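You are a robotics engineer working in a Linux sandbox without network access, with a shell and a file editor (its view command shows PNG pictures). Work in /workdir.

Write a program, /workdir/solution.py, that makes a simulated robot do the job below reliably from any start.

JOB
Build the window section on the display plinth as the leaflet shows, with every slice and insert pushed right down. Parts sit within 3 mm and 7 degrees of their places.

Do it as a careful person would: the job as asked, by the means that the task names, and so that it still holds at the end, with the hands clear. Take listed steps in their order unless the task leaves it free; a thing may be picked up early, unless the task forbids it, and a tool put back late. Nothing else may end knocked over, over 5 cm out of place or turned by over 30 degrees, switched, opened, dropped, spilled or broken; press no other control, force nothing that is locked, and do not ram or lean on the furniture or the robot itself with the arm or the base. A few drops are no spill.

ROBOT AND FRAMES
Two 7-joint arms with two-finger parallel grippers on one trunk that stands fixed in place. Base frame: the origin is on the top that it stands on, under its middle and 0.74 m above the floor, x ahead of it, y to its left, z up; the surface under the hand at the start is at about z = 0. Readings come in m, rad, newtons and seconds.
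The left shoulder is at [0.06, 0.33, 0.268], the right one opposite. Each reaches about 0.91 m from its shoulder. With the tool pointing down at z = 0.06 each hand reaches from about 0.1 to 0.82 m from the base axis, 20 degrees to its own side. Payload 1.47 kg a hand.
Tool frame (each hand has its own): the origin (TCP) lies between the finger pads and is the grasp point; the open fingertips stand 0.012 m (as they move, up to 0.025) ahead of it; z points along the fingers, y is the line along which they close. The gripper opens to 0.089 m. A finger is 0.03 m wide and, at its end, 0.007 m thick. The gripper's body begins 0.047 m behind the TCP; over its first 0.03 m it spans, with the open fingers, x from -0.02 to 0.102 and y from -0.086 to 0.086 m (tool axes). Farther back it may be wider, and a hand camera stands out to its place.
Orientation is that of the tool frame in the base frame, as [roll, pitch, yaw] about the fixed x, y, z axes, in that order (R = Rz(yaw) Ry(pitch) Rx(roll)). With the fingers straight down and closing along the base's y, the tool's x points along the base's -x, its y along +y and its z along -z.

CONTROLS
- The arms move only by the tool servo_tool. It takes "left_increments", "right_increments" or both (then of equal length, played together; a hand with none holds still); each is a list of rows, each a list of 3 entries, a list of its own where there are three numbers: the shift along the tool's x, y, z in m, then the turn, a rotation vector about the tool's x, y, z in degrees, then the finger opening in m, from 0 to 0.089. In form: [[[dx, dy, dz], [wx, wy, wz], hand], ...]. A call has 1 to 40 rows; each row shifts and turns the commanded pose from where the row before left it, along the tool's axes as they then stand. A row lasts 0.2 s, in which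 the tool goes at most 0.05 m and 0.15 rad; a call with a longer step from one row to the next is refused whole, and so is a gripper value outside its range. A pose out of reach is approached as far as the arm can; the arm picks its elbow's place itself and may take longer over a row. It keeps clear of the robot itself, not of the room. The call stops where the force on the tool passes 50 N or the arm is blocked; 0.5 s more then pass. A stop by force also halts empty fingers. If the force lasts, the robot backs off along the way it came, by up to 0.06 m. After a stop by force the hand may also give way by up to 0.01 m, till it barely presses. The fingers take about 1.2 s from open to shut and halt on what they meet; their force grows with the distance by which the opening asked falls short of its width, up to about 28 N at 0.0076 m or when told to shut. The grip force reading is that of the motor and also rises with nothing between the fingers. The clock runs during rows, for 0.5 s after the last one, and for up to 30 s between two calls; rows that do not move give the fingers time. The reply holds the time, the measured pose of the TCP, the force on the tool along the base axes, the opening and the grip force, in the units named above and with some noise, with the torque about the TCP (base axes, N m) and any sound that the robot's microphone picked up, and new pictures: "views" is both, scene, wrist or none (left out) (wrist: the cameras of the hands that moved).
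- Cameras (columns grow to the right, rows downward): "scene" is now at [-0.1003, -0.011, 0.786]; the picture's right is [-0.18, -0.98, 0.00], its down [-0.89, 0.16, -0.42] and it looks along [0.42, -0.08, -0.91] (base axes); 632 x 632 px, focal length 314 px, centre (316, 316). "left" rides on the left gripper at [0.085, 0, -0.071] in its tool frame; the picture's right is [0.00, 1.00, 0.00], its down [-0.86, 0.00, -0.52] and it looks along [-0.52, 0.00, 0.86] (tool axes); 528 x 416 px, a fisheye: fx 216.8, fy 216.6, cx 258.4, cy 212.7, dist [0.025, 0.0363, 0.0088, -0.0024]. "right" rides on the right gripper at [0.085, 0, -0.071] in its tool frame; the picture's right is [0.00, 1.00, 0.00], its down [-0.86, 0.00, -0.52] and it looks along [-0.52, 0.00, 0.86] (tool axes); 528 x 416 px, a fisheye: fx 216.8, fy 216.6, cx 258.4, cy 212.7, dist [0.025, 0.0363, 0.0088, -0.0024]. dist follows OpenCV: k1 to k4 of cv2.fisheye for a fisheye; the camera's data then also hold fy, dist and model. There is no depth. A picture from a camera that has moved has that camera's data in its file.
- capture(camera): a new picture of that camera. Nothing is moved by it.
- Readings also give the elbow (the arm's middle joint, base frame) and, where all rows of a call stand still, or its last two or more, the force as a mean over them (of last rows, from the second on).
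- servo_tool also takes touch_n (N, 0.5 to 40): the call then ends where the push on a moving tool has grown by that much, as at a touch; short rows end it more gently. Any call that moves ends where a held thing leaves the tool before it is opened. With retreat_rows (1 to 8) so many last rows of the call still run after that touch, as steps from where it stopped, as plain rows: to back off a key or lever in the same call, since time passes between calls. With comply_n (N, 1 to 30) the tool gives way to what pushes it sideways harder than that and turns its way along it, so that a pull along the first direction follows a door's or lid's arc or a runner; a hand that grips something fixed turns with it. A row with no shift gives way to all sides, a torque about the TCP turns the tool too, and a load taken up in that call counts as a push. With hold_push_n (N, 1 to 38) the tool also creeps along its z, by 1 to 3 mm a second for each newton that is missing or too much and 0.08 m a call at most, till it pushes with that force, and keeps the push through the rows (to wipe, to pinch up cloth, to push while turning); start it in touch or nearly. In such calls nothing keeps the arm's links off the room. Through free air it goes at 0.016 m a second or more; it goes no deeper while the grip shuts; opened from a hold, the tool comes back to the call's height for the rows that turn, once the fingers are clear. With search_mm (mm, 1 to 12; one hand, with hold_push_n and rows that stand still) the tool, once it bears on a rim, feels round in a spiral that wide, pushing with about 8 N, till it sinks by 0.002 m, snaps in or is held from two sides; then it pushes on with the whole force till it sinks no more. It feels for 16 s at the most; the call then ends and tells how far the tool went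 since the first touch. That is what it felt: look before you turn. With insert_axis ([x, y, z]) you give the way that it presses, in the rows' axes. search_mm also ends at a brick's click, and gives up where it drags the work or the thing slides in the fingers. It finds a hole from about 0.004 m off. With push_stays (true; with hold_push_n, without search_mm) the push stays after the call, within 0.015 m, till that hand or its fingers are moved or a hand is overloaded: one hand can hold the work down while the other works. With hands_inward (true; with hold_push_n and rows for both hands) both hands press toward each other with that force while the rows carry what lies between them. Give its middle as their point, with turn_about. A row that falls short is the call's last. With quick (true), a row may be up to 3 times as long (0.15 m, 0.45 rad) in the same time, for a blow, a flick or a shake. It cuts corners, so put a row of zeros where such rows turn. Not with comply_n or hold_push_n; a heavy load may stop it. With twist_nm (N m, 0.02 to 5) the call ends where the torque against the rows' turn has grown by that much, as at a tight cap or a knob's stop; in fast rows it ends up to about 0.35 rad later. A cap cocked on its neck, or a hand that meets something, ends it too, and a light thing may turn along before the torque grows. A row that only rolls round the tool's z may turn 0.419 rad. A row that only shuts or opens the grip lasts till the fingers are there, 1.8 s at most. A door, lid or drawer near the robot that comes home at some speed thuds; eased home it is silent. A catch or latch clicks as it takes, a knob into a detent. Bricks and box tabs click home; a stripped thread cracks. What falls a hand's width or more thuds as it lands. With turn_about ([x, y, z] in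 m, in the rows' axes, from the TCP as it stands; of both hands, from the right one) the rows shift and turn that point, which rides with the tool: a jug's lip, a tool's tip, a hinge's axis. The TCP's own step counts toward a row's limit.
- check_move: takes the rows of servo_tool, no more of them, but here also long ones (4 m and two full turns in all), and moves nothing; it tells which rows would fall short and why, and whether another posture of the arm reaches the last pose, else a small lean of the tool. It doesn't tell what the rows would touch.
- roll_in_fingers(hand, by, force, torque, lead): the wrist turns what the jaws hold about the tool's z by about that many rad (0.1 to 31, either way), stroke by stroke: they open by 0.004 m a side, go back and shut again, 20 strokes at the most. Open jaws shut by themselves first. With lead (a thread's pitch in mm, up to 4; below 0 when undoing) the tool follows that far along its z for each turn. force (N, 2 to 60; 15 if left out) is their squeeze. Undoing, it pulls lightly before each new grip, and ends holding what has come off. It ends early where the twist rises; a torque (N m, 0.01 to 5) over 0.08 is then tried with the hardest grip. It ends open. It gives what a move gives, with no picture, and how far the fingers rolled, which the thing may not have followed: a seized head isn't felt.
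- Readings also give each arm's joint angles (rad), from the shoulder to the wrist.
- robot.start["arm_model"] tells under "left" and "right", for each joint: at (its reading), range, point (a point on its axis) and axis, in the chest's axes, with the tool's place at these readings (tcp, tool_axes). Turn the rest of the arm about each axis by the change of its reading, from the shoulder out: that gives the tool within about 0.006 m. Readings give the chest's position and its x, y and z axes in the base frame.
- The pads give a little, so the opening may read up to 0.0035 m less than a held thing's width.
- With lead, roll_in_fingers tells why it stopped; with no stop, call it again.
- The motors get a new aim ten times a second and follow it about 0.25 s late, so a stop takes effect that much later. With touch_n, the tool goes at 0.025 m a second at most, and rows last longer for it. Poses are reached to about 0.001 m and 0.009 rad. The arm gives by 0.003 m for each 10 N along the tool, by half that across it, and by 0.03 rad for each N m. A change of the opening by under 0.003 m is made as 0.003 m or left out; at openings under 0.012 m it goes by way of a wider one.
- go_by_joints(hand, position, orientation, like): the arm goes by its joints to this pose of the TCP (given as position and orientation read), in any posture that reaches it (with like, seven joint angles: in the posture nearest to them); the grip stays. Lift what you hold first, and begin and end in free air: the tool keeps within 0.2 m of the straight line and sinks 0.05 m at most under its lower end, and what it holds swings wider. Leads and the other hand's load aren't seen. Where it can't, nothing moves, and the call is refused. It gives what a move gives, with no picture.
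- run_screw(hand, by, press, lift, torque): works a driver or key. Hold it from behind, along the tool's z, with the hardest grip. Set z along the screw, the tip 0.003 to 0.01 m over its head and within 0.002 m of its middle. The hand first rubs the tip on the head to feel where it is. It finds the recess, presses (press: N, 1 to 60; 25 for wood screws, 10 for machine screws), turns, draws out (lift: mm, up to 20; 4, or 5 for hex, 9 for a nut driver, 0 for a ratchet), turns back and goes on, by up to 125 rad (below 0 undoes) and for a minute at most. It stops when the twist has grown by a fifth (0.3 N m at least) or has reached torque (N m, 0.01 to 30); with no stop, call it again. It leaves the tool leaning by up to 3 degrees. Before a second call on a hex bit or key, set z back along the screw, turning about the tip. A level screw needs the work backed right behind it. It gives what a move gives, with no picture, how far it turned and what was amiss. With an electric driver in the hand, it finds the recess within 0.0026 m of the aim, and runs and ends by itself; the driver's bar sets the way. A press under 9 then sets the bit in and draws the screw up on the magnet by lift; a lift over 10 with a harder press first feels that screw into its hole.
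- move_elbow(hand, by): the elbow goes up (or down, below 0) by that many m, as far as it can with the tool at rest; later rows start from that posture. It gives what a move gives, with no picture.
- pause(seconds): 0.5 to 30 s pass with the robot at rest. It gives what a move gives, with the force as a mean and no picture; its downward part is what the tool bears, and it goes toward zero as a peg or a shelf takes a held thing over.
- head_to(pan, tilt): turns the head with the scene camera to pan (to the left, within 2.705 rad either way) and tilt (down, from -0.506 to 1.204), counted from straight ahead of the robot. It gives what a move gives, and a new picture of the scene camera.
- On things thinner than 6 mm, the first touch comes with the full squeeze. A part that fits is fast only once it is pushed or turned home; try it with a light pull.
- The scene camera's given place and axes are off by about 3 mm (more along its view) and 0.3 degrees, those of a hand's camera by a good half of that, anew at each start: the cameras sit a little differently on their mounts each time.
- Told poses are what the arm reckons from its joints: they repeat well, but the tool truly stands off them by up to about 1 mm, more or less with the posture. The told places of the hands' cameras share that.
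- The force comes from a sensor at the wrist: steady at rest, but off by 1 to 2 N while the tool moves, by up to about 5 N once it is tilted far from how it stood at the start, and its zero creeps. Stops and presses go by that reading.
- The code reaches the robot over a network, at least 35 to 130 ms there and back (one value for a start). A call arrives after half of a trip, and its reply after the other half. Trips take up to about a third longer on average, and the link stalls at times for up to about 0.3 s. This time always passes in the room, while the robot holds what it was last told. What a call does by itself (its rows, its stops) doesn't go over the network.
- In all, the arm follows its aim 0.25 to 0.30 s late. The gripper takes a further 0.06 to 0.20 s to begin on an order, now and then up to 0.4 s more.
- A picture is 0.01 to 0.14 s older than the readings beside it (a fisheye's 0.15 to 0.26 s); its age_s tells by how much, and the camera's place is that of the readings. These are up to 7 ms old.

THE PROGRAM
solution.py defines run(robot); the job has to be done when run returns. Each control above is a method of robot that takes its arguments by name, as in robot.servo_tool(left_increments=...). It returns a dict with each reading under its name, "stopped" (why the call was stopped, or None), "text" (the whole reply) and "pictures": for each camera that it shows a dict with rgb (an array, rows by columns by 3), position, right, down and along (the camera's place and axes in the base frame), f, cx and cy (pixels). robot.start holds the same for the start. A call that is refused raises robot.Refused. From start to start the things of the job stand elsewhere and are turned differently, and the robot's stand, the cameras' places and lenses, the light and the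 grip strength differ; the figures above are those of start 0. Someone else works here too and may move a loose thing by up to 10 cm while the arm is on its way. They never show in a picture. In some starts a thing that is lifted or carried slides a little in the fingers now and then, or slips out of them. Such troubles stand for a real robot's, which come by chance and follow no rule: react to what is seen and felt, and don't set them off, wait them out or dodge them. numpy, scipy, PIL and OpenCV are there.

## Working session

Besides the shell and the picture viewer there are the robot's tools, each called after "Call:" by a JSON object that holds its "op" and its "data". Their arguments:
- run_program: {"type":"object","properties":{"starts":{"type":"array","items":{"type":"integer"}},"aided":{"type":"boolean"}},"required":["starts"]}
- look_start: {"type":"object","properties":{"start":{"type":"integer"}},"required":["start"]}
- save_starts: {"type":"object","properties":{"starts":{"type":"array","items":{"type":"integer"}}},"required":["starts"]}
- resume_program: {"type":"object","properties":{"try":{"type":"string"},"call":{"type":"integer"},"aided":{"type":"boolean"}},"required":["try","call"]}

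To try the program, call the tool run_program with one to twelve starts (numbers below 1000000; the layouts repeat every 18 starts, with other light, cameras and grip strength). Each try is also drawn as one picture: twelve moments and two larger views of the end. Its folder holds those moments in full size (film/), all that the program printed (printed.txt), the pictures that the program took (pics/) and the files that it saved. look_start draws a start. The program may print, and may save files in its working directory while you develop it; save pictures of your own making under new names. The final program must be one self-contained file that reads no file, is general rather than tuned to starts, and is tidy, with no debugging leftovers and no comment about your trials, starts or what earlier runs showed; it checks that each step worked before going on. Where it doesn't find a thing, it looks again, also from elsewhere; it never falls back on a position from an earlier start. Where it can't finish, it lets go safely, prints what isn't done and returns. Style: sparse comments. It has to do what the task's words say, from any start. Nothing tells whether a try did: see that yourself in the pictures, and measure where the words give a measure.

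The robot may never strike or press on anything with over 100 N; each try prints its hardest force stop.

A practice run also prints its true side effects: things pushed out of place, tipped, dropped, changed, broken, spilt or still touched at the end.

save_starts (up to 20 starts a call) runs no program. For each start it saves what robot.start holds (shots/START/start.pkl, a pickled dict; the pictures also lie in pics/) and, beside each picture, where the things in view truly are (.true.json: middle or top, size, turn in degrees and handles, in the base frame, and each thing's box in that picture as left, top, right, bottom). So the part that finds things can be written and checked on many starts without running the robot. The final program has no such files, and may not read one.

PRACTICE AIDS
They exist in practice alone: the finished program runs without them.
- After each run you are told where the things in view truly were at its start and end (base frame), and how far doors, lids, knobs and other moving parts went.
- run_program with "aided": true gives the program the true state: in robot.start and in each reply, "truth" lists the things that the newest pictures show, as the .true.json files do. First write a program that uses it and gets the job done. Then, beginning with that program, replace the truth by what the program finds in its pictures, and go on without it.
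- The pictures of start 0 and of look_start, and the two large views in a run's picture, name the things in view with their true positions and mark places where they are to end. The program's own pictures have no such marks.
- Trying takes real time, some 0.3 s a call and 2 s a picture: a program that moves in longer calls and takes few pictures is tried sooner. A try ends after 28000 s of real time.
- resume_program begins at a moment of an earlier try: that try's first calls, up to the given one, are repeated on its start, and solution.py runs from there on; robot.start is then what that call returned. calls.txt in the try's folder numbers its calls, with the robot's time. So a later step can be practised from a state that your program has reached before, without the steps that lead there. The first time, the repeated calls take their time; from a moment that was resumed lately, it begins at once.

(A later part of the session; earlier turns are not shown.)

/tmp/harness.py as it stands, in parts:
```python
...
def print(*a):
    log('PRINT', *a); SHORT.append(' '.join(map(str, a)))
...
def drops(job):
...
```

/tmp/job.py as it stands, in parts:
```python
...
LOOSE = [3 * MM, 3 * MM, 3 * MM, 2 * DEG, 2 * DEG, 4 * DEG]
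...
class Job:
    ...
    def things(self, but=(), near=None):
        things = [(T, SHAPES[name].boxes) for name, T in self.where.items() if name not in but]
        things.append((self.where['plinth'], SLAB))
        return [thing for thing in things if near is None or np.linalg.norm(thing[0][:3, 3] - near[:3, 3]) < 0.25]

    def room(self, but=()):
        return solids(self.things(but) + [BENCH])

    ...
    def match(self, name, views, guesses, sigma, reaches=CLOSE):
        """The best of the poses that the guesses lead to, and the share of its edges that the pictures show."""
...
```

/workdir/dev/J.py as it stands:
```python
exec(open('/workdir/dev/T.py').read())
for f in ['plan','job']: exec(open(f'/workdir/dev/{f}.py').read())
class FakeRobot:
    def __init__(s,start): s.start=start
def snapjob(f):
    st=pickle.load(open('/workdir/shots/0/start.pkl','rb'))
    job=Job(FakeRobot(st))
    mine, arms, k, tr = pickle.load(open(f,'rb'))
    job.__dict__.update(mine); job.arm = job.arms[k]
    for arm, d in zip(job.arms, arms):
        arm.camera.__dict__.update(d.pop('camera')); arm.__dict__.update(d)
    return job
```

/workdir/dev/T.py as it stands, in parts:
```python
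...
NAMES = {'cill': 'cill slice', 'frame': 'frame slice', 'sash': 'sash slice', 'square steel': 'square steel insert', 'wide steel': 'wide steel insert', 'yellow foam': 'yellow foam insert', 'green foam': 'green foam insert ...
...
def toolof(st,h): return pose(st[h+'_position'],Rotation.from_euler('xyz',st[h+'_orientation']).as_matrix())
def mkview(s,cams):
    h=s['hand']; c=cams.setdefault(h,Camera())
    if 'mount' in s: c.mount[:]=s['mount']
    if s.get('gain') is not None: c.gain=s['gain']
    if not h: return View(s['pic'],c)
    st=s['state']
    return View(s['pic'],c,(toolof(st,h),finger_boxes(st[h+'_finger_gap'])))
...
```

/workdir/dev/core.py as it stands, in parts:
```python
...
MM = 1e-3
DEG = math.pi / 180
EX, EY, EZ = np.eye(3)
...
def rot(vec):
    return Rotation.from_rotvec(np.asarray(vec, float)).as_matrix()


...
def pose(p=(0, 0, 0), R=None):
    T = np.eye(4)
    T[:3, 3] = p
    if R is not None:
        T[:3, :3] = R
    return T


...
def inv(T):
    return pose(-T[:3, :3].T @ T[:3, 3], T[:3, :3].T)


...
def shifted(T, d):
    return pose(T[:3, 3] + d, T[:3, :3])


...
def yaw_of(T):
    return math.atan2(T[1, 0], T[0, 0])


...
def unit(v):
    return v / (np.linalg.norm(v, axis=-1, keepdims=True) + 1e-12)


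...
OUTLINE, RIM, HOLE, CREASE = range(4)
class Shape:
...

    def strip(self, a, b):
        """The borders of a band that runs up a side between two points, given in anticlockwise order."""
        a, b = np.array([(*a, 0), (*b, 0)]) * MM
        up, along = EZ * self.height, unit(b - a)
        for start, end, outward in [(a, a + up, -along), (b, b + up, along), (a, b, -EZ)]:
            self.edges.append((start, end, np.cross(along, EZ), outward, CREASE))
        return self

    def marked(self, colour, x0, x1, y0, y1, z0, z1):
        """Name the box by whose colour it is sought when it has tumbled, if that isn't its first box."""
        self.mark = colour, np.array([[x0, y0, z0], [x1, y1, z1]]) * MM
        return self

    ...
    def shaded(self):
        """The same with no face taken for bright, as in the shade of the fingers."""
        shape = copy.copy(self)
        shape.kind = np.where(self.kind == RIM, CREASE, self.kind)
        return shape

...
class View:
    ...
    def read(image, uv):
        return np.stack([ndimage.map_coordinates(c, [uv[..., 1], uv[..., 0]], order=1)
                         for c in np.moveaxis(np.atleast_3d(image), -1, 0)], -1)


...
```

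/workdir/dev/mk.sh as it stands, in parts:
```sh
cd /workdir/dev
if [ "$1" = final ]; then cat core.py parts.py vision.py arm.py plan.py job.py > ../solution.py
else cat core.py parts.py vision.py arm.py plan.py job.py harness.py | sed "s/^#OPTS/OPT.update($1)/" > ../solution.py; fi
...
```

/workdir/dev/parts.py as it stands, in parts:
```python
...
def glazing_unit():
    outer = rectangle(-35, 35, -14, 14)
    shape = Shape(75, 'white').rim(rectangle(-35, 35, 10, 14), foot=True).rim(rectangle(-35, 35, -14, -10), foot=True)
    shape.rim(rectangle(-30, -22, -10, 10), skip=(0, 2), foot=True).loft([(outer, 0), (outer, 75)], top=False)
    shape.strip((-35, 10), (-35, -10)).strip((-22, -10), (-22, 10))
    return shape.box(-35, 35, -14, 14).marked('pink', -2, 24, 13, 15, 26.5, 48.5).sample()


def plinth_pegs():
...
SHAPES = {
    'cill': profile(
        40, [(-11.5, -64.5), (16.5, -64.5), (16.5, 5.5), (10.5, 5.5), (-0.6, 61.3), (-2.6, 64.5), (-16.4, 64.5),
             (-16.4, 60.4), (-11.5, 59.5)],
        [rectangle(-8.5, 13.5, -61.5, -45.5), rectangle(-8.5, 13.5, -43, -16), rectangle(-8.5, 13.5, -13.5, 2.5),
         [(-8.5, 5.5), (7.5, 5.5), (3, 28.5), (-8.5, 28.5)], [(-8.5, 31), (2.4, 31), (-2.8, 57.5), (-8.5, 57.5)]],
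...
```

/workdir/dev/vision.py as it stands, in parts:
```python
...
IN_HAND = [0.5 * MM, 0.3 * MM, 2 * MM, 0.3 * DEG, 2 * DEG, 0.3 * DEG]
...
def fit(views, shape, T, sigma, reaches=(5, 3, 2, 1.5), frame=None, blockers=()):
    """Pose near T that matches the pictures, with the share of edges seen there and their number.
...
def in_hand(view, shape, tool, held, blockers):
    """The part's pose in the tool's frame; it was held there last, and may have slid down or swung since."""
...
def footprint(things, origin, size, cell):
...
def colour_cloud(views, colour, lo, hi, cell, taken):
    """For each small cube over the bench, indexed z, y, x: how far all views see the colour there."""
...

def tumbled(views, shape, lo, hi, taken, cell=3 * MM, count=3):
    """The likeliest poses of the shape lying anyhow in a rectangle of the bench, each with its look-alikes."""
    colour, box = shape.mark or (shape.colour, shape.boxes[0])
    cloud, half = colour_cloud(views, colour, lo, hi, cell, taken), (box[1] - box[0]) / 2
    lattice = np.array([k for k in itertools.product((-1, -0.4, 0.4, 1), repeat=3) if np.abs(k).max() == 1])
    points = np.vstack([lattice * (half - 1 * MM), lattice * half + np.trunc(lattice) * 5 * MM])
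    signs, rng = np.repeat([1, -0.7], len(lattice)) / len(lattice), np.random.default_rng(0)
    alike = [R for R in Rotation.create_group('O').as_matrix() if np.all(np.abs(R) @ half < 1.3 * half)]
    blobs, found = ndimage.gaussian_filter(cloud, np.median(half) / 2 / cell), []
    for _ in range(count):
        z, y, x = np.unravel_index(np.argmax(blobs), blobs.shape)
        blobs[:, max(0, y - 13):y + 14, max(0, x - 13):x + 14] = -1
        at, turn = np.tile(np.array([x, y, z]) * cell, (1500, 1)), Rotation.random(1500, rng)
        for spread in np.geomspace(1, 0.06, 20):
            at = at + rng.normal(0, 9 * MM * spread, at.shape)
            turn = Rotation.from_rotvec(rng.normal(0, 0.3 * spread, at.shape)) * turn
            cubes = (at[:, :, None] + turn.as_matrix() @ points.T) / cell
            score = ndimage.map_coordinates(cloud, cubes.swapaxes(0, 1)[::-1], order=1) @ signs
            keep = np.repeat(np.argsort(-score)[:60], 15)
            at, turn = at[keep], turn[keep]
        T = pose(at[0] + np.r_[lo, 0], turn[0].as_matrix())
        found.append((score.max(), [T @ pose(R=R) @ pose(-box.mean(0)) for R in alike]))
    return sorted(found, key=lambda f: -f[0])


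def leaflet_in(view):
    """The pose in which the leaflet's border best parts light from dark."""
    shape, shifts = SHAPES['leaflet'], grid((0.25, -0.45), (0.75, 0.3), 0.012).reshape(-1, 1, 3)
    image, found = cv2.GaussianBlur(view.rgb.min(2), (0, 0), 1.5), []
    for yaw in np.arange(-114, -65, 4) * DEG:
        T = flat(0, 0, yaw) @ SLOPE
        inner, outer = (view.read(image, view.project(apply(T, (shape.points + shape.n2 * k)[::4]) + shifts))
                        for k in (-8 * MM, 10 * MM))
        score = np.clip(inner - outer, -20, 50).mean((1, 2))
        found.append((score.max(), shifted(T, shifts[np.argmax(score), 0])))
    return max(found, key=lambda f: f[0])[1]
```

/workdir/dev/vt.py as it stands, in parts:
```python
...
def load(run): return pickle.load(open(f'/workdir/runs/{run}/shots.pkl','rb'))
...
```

```bash
cd /workdir/dev; python3 - <<'E'
s=open('vision.py').read()
a=s.index("def tumbled("); b=s.index("def leaflet_in(")
s=s[:a]+'''def look_alikes(shape, T):
    """T and the other poses in which the shape fills about the same room."""
    box = shape.mark[1] if shape.mark and shape.mark[0] == shape.colour else shape.boxes[0]
    size, middle = box[1] - box[0], pose(box.mean(0))
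    turns = [R for R in Rotation.create_group('O').as_matrix() if np.all(np.abs(R) @ size < 1.3 * size)]
    return [T @ middle @ pose(R=R) @ inv(middle) for R in sorted(turns, key=lambda R: -R.trace())]


def tumbled(views, shape, lo, hi, taken, count=3):
    """Groups of likely poses of the shape lying anyhow in a rectangle of the bench."""
    colour, box = shape.mark or (shape.colour, shape.boxes[0])
    cell, half = max(3 * MM, np.prod(hi - lo) ** 0.5 / 190), (box[1] - box[0]) / 2
    cloud = colour_cloud(views, colour, lo, hi, cell, taken)
    lattice = np.array([k for k in itertools.product((-1, -0.4, 0.4, 1), repeat=3) if np.abs(k).max() == 1])
    points = np.vstack([lattice * (half - 1 * MM), lattice * half + np.trunc(lattice) * 5 * MM])
    signs, rng = np.repeat([1, -0.7], len(lattice)) / len(lattice), np.random.default_rng(0)
    blobs, found = ndimage.gaussian_filter(cloud, np.median(half) / 2 / cell), []
    for _ in range(count):
        seed = np.array(np.unravel_index(np.argmax(blobs), blobs.shape)[::-1]) * cell
        at, turn = np.tile(seed, (1500, 1)), Rotation.random(1500, rng)
        for spread in np.geomspace(1, 0.06, 20):
            at = at + rng.normal(0, 9 * MM * spread, at.shape)
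            turn = Rotation.from_rotvec(rng.normal(0, 0.3 * spread, at.shape)) * turn
            cubes = (at[:, :, None] + turn.as_matrix() @ points.T) / cell
            score = ndimage.map_coordinates(cloud, cubes.swapaxes(0, 1)[::-1], order=1) @ signs
            keep = np.repeat(np.argsort(-score)[:60], 15)
            at, turn = at[keep], turn[keep]
        T, margin = pose(at[0], turn[0].as_matrix()), np.array([[-0.02], [0.02]])
        used = [(T, [box - box.mean(0) + margin]), (pose(seed), [margin * np.ones(3)])]
        blobs[:, footprint(used, 0, blobs.shape[1:], cell) > 0] = -1
        T = shifted(T, np.r_[lo, 0])
        if colour == shape.colour:
            found.append((score.max(), look_alikes(shape, T @ pose(-box.mean(0)))))
        else:
            turns = [rot(EZ * yaw * DEG) @ rot(EX * tilt * DEG) for yaw in range(0, 360, 15) for tilt in (0, 90, 180)]
            found.append((score.max(), [pose(T[:3, 3], R) @ pose(-box.mean(0)) for R in turns]))
    return [poses for score, poses in found if score >= 0.5 * max(0, *(f[0] for f in found))]


'''+s[b:]
open('vision.py','w').write(s)
E
cat > t24.py <<'E'
exec(open('J.py').read())
D=pickle.load(open('../v/drops.pkl','rb'))
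job=Job(FakeRobot(pickle.load(open('/workdir/shots/0/start.pkl','rb'))))
sel=[int(a) for a in sys.argv[1:]] or range(len(D)); ims=[]
TUMBLED=[5*MM]*3+[8*DEG]*3
for i in sel:
    d=D[i]; t=d['t']; name=d['name']; shape=SHAPES[name]
    cams={}; views=[mkview(s,cams) for s in d['first']]; job.where=dict(d['first'][0]['where'])
    for e in D[:i]:
        if e['st']==d['st']: job.where.pop(e['name'],None)
    t0=time.time(); area=d['p'][:2]+[[-0.16],[0.16]]
    F=tumbled(views,shape,*area,job.things([name])); t1=time.time()
    out=[job.match(name,views,G,TUMBLED) for G in F]
    def show(T,q): return f'q {q:.2f} err {(shape.middle(T)-t["centre"])/MM} tilt {math.acos(T[2,2])/DEG:.0f}/{t["tilt"]} yaw {yaw_of(T)/DEG:.0f}/{t["yaw"]}'
    b=max(out,key=lambda o:o[1]); t2=time.time()
    v2=[mkview(s,cams) for s in d['second']]
    L=look_alikes(shape,b[0])
    R1=[job.match(name,views,[g],LOOSE) for g in L]; R2=[job.match(name,v2,[g],LOOSE) for g in L]
    print(i,name,show(*b),[f'{o[1]:.2f}' for o in out],f'{t1-t0:.0f}s {t2-t1:.0f}s\n    ',' '.join(f'{r[1]:.2f}' for r in R1),'|',' '.join(f'{r[1]:.2f}' for r in R2),show(*max(R2,key=lambda r:r[1])),flush=True)
E
python3 t24.py 4 17 23 29 35 10 3 16 34 9 22 28 11 12 24 25 32
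```

```text
4 glazing q 0.51 err [-0.8 -0.6 -1.7] tilt 90/90 yaw -143/-142.0 ['0.51'] 1s 11s
     0.51 0.43 0.37 0.57 0.45 0.49 0.38 0.41 | 0.47 0.31 0.35 0.51 0.40 0.37 0.26 0.36 q 0.51 err [-0.6 -0.8 -0.5] tilt 91/90 yaw -141/-142.0
17 glazing q 0.40 err [-0.9  0.1 -0.1] tilt 91/90 yaw -91/-91.0 ['0.40'] 1s 10s
     0.40 0.37 0.33 0.37 0.33 0.36 0.33 0.33 | 0.37 0.36 0.44 0.35 0.34 0.36 0.38 0.39 q 0.44 err [0.2 0.6 2.3] tilt 76/90 yaw 179/-91.0
23 glazing q 0.52 err [ 0.8 -0.2 -0. ] tilt 90/90 yaw 5/5.0 ['0.52'] 1s 10s
     0.52 0.40 0.40 0.56 0.49 0.47 0.35 0.40 | 0.49 0.41 0.34 0.52 0.43 0.40 0.32 0.35 q 0.52 err [ 0.6 -0.3  0.6] tilt 91/90 yaw 4/5.0
29 glazing q 0.51 err [-0.8  0.2 -0.4] tilt 90/90 yaw 160/160.0 ['0.51'] 1s 10s
     0.51 0.36 0.37 0.57 0.46 0.43 0.33 0.38 | 0.50 0.34 0.30 0.55 0.48 0.46 0.31 0.32 q 0.55 err [-0.6  0.2 -0. ] tilt 90/90 yaw 160/160.0
35 glazing q 0.51 err [-0.6 -1.1 -3. ] tilt 89/90 yaw -2/-1.0 ['0.51'] 1s 10s
     0.51 0.38 0.35 0.49 0.47 0.43 0.30 0.40 | 0.48 0.34 0.39 0.45 0.43 0.43 0.38 0.35 q 0.48 err [ 0.4 -0.4 -0.1] tilt 90/90 yaw -1/-1.0
10 glazing q 0.79 err [ 0.4 -0.2 -0.7] tilt 180/0 yaw 157/157.0 ['0.79', '0.79'] 1s 24s
     0.79 0.34 0.63 0.74 0.64 0.69 0.60 0.42 | 0.75 0.36 0.63 0.70 0.64 0.69 0.46 0.47 q 0.75 err [ 0.4 -0.3 -0.7] tilt 180/0 yaw 157/157.0
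3 bead q 0.83 err [ 0.1 -0.7  0. ] tilt 90/90 yaw -79/-79.0 ['0.83', '0.29'] 1s 1s
     0.83 0.50 0.43 0.46 0.60 0.56 0.44 0.50 | 0.77 0.49 0.42 0.44 0.44 0.48 0.46 0.56 q 0.77 err [-0.  -0.5  0.5] tilt 90/90 yaw -79/-79.0
16 bead q 0.69 err [-0.2  0.6  0. ] tilt 91/90 yaw 74/-1.0 ['0.69'] 1s 1s
     0.69 0.50 0.57 0.66 0.57 0.56 0.44 0.38 | 0.65 0.43 0.57 0.50 0.43 0.35 0.50 0.40 q 0.65 err [0.2 0.4 0.2] tilt 90/90 yaw 10/-1.0
34 bead q 0.72 err [-0.2 -0.3 -0.9] tilt 90/90 yaw 176/-11.0 ['0.72', '0.23', '0.08'] 1s 2s
     0.72 0.59 0.47 0.56 0.52 0.63 0.60 0.56 | 0.63 0.45 0.34 0.39 0.39 0.56 0.52 0.53 q 0.63 err [ 0.1 -0.4 -0.8] tilt 90/90 yaw 148/-11.0
9 bead q 0.74 err [ 0.7 -0.7 -0.2] tilt 0/0 yaw -66/-66.0 ['0.74', '0.23'] 1s 1s
     0.74 0.37 0.26 0.52 0.40 0.42 0.37 0.41 | 0.74 0.41 0.43 0.53 0.48 0.52 0.50 0.41 q 0.74 err [ 0.8 -0.7 -0.2] tilt 0/0 yaw -66/-66.0
22 bead q 0.81 err [ 0.9 -0.3 -0. ] tilt 0/0 yaw -120/-120.0 ['0.15', '0.81', '0.51'] 1s 2s
     0.81 0.40 0.36 0.56 0.45 0.51 0.50 0.44 | 0.71 0.30 0.32 0.51 0.52 0.48 0.43 0.42 q 0.71 err [ 0.8 -0.6  0.2] tilt 0/0 yaw -120/-120.0
28 bead q 0.79 err [-0.6  0.1 -0.1] tilt 0/0 yaw -74/-74.0 ['0.79', '0.17'] 1s 2s
     0.79 0.35 0.38 0.51 0.47 0.49 0.45 0.42 | 0.75 0.41 0.36 0.47 0.41 0.49 0.51 0.40 q 0.75 err [-0.7  0.1  0.1] tilt 0/0 yaw -74/-74.0
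11 square steel q 0.19 err [  1.1 135.9   0.8] tilt 5/0 yaw -1/152.0 ['0.10', '0.19', '0.12'] 1s 2s
     0.19 0.19 0.19 0.19 0.19 0.19 0.19 0.19 | 0.23 0.23 0.23 0.23 0.23 0.23 0.23 0.23 q 0.23 err [  1.1 136.2   2. ] tilt 5/0 yaw 3/152.0
12 wide steel q 0.21 err [-157.4  166.8   46.4] tilt 46/0 yaw -1/69.0 ['0.09', '0.15', '0.21'] 1s 2s
     0.15 0.19 0.19 0.15 0.15 0.15 0.20 0.20 | 0.11 0.17 0.17 0.12 0.12 0.11 0.16 0.16 q 0.17 err [-158.5  165.5   49.3] tilt 46/0 yaw 88/69.0
24 square steel q 0.64 err [0.6 0.  0.1] tilt 91/90 yaw -112/-13.0 ['0.07', '0.64', '0.10'] 1s 2s
     0.64 0.64 0.64 0.64 0.64 0.64 0.64 0.64 | 0.67 0.67 0.67 0.67 0.67 0.67 0.67 0.67 q 0.67 err [0.5 0.2 0.5] tilt 90/90 yaw -19/-13.0
25 wide steel q 0.71 err [ 1.5 -1.9  0.7] tilt 90/90 yaw 172/-7.0 ['0.71', '0.20'] 1s 1s
     0.70 0.34 0.34 0.70 0.70 0.70 0.33 0.33 | 0.61 0.30 0.30 0.61 0.61 0.61 0.30 0.30 q 0.61 err [ 1.4 -1.5  0.4] tilt 90/90 yaw 173/-7.0
32 bridge q 0.66 err [ 0.3 -2.9 -2.1] tilt 107/74 yaw -87/-85.0 ['0.27', '0.66'] 1s 1s
     0.66 0.66 0.66 0.66 | 0.59 0.59 0.59 0.59 q 0.59 err [ 0.2 -0.8 -0.8] tilt 106/74 yaw -83/-85.0
```

```bash
cd /workdir/dev; python3 - <<'E'
s=open('core.py').read()
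a=s.index("    def strip(self"); b=s.index("    def marked(self")
s=s[:a]+'''    def strip(self, a, b, z0=0, z1=None):
        """The borders of a band that runs up a side between two points, given in anticlockwise order."""
        a, b = np.array([(*a, z0), (*b, z0)]) * MM
        up, along = EZ * (self.height if z1 is None else (z1 - z0) * MM), unit(b - a)
        borders = [(a, a + up, -along), (b, b + up, along), (a, b, -EZ), (a + up, b + up, EZ)]
        for start, end, outward in borders[:3 if z1 is None else 4]:
            self.edges.append((start, end, np.cross(along, EZ), outward, CREASE))
        return self

'''+s[b:]
open('core.py','w').write(s)
s=open('parts.py').read()
s=s.replace("""    shape.strip((-35, 10), (-35, -10)).strip((-22, -10), (-22, 10))
""","""    shape.strip((-35, 10), (-35, -10)).strip((-22, -10), (-22, 10))
    for y, way in [(10, -1), (-10, 1)]:
        shape.strip(*[(-30, y), (-22, y)][::way]).strip(*[(-2, 1.4 * y), (24, 1.4 * y)][::way], 26.5, 48.5)
""")
open('parts.py','w').write(s)
E
python3 t24.py 4 17 23 29 35 10
cat > t25.py <<'E'
exec(open('J.py').read())
job=Job(FakeRobot(pickle.load(open('/workdir/shots/0/start.pkl','rb'))))
for run in ['034_start0','034_start4','034_start1']:
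    S=vt.load(run)
    for s in S:
        if s['tag'].endswith('glazing'):
            v=mkview(s,{}); job.where=dict(s['where']); t=s['truth'][NAMES['glazing']]; sh=SHAPES['glazing']
            if s['held'] is not None:
                tool=toolof(s['state'],s['hand']); h=in_hand(v,sh,tool,s['held'],job.things(near=tool)); T=tool@h; q=fit([v],sh.shaded(),T,IN_HAND,(1.5,),tool)[1]
            else: T,q=job.match('glazing',[v],[job.where['glazing']],LOOSE)
            print(s['tag'],round(q,2),(sh.middle(T)-t['centre'])/MM,round(math.acos(T[2,2])/DEG,1))
E
python3 t25.py; grep -h "track glazing\|inspect glazing\|take glazing" ../runs/034_start[041]/log.txt | cut -c1-150
```

```text
4 glazing q 0.60 err [-0.7 -0.7 -0.6] tilt 90/90 yaw -142/-142.0 ['0.60'] 1s 16s
     0.60 0.34 0.30 0.65 0.39 0.39 0.31 0.34 | 0.61 0.24 0.26 0.63 0.34 0.32 0.23 0.26 q 0.63 err [-0.7 -0.7 -0.2] tilt 90/90 yaw -142/-142.0
17 glazing q 0.57 err [-0.2  0.6  0.2] tilt 91/90 yaw -91/-91.0 ['0.57'] 1s 14s
     0.57 0.23 0.29 0.55 0.32 0.33 0.26 0.28 | 0.54 0.23 0.30 0.50 0.30 0.32 0.29 0.27 q 0.54 err [-0.8  0.4  0.4] tilt 90/90 yaw -91/-91.0
23 glazing q 0.60 err [ 0.6 -0.4 -0.1] tilt 90/90 yaw 5/5.0 ['0.60'] 1s 14s
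     0.60 0.27 0.30 0.62 0.41 0.39 0.26 0.33 | 0.59 0.32 0.27 0.61 0.37 0.34 0.25 0.28 q 0.61 err [ 0.6 -0.1  0.2] tilt 90/90 yaw 5/5.0
29 glazing q 0.63 err [-0.9  0.  -0.2] tilt 90/90 yaw 160/160.0 ['0.63'] 1s 13s
     0.63 0.31 0.29 0.67 0.37 0.34 0.27 0.27 | 0.60 0.28 0.24 0.64 0.38 0.36 0.27 0.25 q 0.64 err [-0.8  0.2  0.3] tilt 90/90 yaw 160/160.0
35 glazing q 0.60 err [ 0.  -0.2 -1.3] tilt 90/90 yaw -2/-1.0 ['0.60'] 1s 13s
     0.60 0.27 0.27 0.60 0.40 0.42 0.24 0.28 | 0.57 0.29 0.31 0.55 0.31 0.36 0.30 0.29 q 0.57 err [ 0.3 -0.5 -0.4] tilt 90/90 yaw -1/-1.0
10 glazing q 0.77 err [ 0.3 -0.2 -0.7] tilt 180/0 yaw 157/157.0 ['0.77', '0.77'] 1s 30s
     0.77 0.31 0.54 0.73 0.54 0.59 0.52 0.35 | 0.72 0.32 0.54 0.68 0.53 0.57 0.40 0.40 q 0.72 err [ 0.4 -0.3 -0.7] tilt 180/0 yaw 157/157.0
transfer/take glazing 0.74 [ 0.1 -0.3 -0. ] 0.2
transfer/track glazing 0.78 [ 0.5 -0.2  0.4] 0.4
transfer/track glazing 0.7 [0.4 0.3 0.2] 0.7
transfer/lower/sight/track glazing 0.7 [ 0.3 -0.2  0.5] 0.2
transfer/lower/track glazing 0.44 [ 0.2 -0.7  0.1] 0.2
transfer/inspect glazing 0.83 [ 0.1 -0.8 -0.3] 0.1
transfer/take glazing 0.77 [ 0.4  0.4 -0.3] 0.2
transfer/track glazing 0.74 [ 0.4 -0.5  0.2] 0.2
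transfer/track glazing 0.82 [-0.   0.1  0.4] 0.2
transfer/lower/sight/track glazing 0.78 [-0.   0.1  0.1] 0.2
transfer/lower/track glazing 0.76 [ 0.2  0.2 -0.5] 0.0
transfer/inspect glazing 0.75 [ 0.1 -0.  -0.6] 0.3
transfer/take glazing 0.72 [ 0.6 -1.1 -0. ] 0.3
transfer/track glazing 0.79 [-0.1 -0.9 -0.3] 0.3
transfer/track glazing 0.65 [ 0.1 -0.3  1.5] 0.7
transfer/lower/sight/track glazing 0.71 [ 0.5 -0.2  0.1] 0.5
transfer/lower/track glazing 0.47 [-0.2 -0.7 -0. ] 0.1
transfer/inspect glazing 0.81 [-0.   0.2 -0. ] 0.4
[452 658]   match take glazing 1 q 0.74 moved [ 0.2  0.2  0.  -0.   0.   0. ] err [-0.1 -0.6 -0.5] yaw -0.3 tilt 0/0
[458 667]   track glazing slid [ 0.4  0.  -0.5  0.2  0.5  0.1] q 0.78 err [ 0.5 -0.2  0.4] yaw -0.4 tilt 0/0 gap 28.10
[460 672]   track glazing slid [-0.3 -0.2 -0.1 -0.  -0.3  0. ] q 0.70 err [0.4 0.3 0.2] yaw -0.3 tilt 1/1 gap 28.10
[462 674]   track glazing slid [ 0.   0.1  0.3 -0.1  0.1  0.1] q 0.70 err [ 0.3 -0.2  0.5] yaw -0.3 tilt 0/0 gap 28.10
[472 686]   track glazing slid [-0.1 -0.2 -0.3  0.  -0.3 -0.1] q 0.80 err [ 0.2 -0.7  0.1] yaw -0.3 tilt 0/0 gap 28.10
[476 692]   match inspect glazing 1 q 0.83 moved [ 0.   0.  -0.9 -0.2  0.1  0.1] err [ 0.1 -0.8 -0.3] yaw -0.1 tilt 0/0
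[402 576]   match take glazing 1 q 0.70 moved [-0.4  0.   0.  -0.   0.  -0.1] err [ 0.3 -1.  -0.4] yaw -0.0 tilt 0/0
[408 585]   track glazing slid [-0.1  0.6 -0.3  0.2  0.3 -0.1] q 0.78 err [-0.1 -0.9 -0.3] yaw -0.0 tilt 0/0 gap 28.10
[410 590]   track glazing slid [-0.4 -0.6  2.5  0.1 -1.   0. ] q 0.65 err [ 0.1 -0.3  1.5] yaw -0.1 tilt 1/2 gap 28.10
[412 592]   track glazing slid [ 0.3  0.3  1.2 -0.1 -0.5  0.1] q 0.71 err [ 0.5 -0.2  0.1] yaw -0.1 tilt 0/1 gap 28.10
[420 603]   track glazing slid [ 0.1 -0.1 -0.4  0.  -0.2  0. ] q 0.81 err [-0.2 -0.7 -0. ] yaw -0.0 tilt 0/0 gap 28.10
[424 607]   match inspect glazing 1 q 0.81 moved [ 0.2  0.2 -1.5  0.1  0.3 -0.2] err [-0.   0.2 -0. ] yaw -0.2 tilt 0/0
[456 676]   match take glazing 1 q 0.77 moved [ 0.  -0.   0.  -0.  -0.  -0.1] err [ 0.2  0.4 -0.4] yaw 0.1 tilt 0/0
[462 685]   track glazing slid [-0.   0.3 -0.2  0.  -0.  -0. ] q 0.74 err [ 0.4 -0.5  0.2] yaw 0.0 tilt 0/0 gap 28.10
[464 689]   track glazing slid [-0.1 -0.5  0.3  0.1 -0.2 -0.1] q 0.82 err [-0.   0.1  0.4] yaw 0.0 tilt 0/0 gap 28.10
[466 692]   track glazing slid [-0.1 -0.1  0.1 -0.  -0.   0.1] q 0.78 err [-0.   0.1  0.1] yaw -0.4 tilt 0/0 gap 28.10
[476 705]   track glazing slid [-0.2  0.2  0.  -0.1 -0.   0.1] q 0.80 err [ 0.2  0.2 -0.5] yaw -0.0 tilt 0/0 gap 28.10
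[480 709]   match inspect glazing 1 q 0.75 moved [ 0.2  0.  -0.1  0.1  0.2  0.2] err [ 0.1 -0.  -0.6] yaw 0.0 tilt 0/0
```

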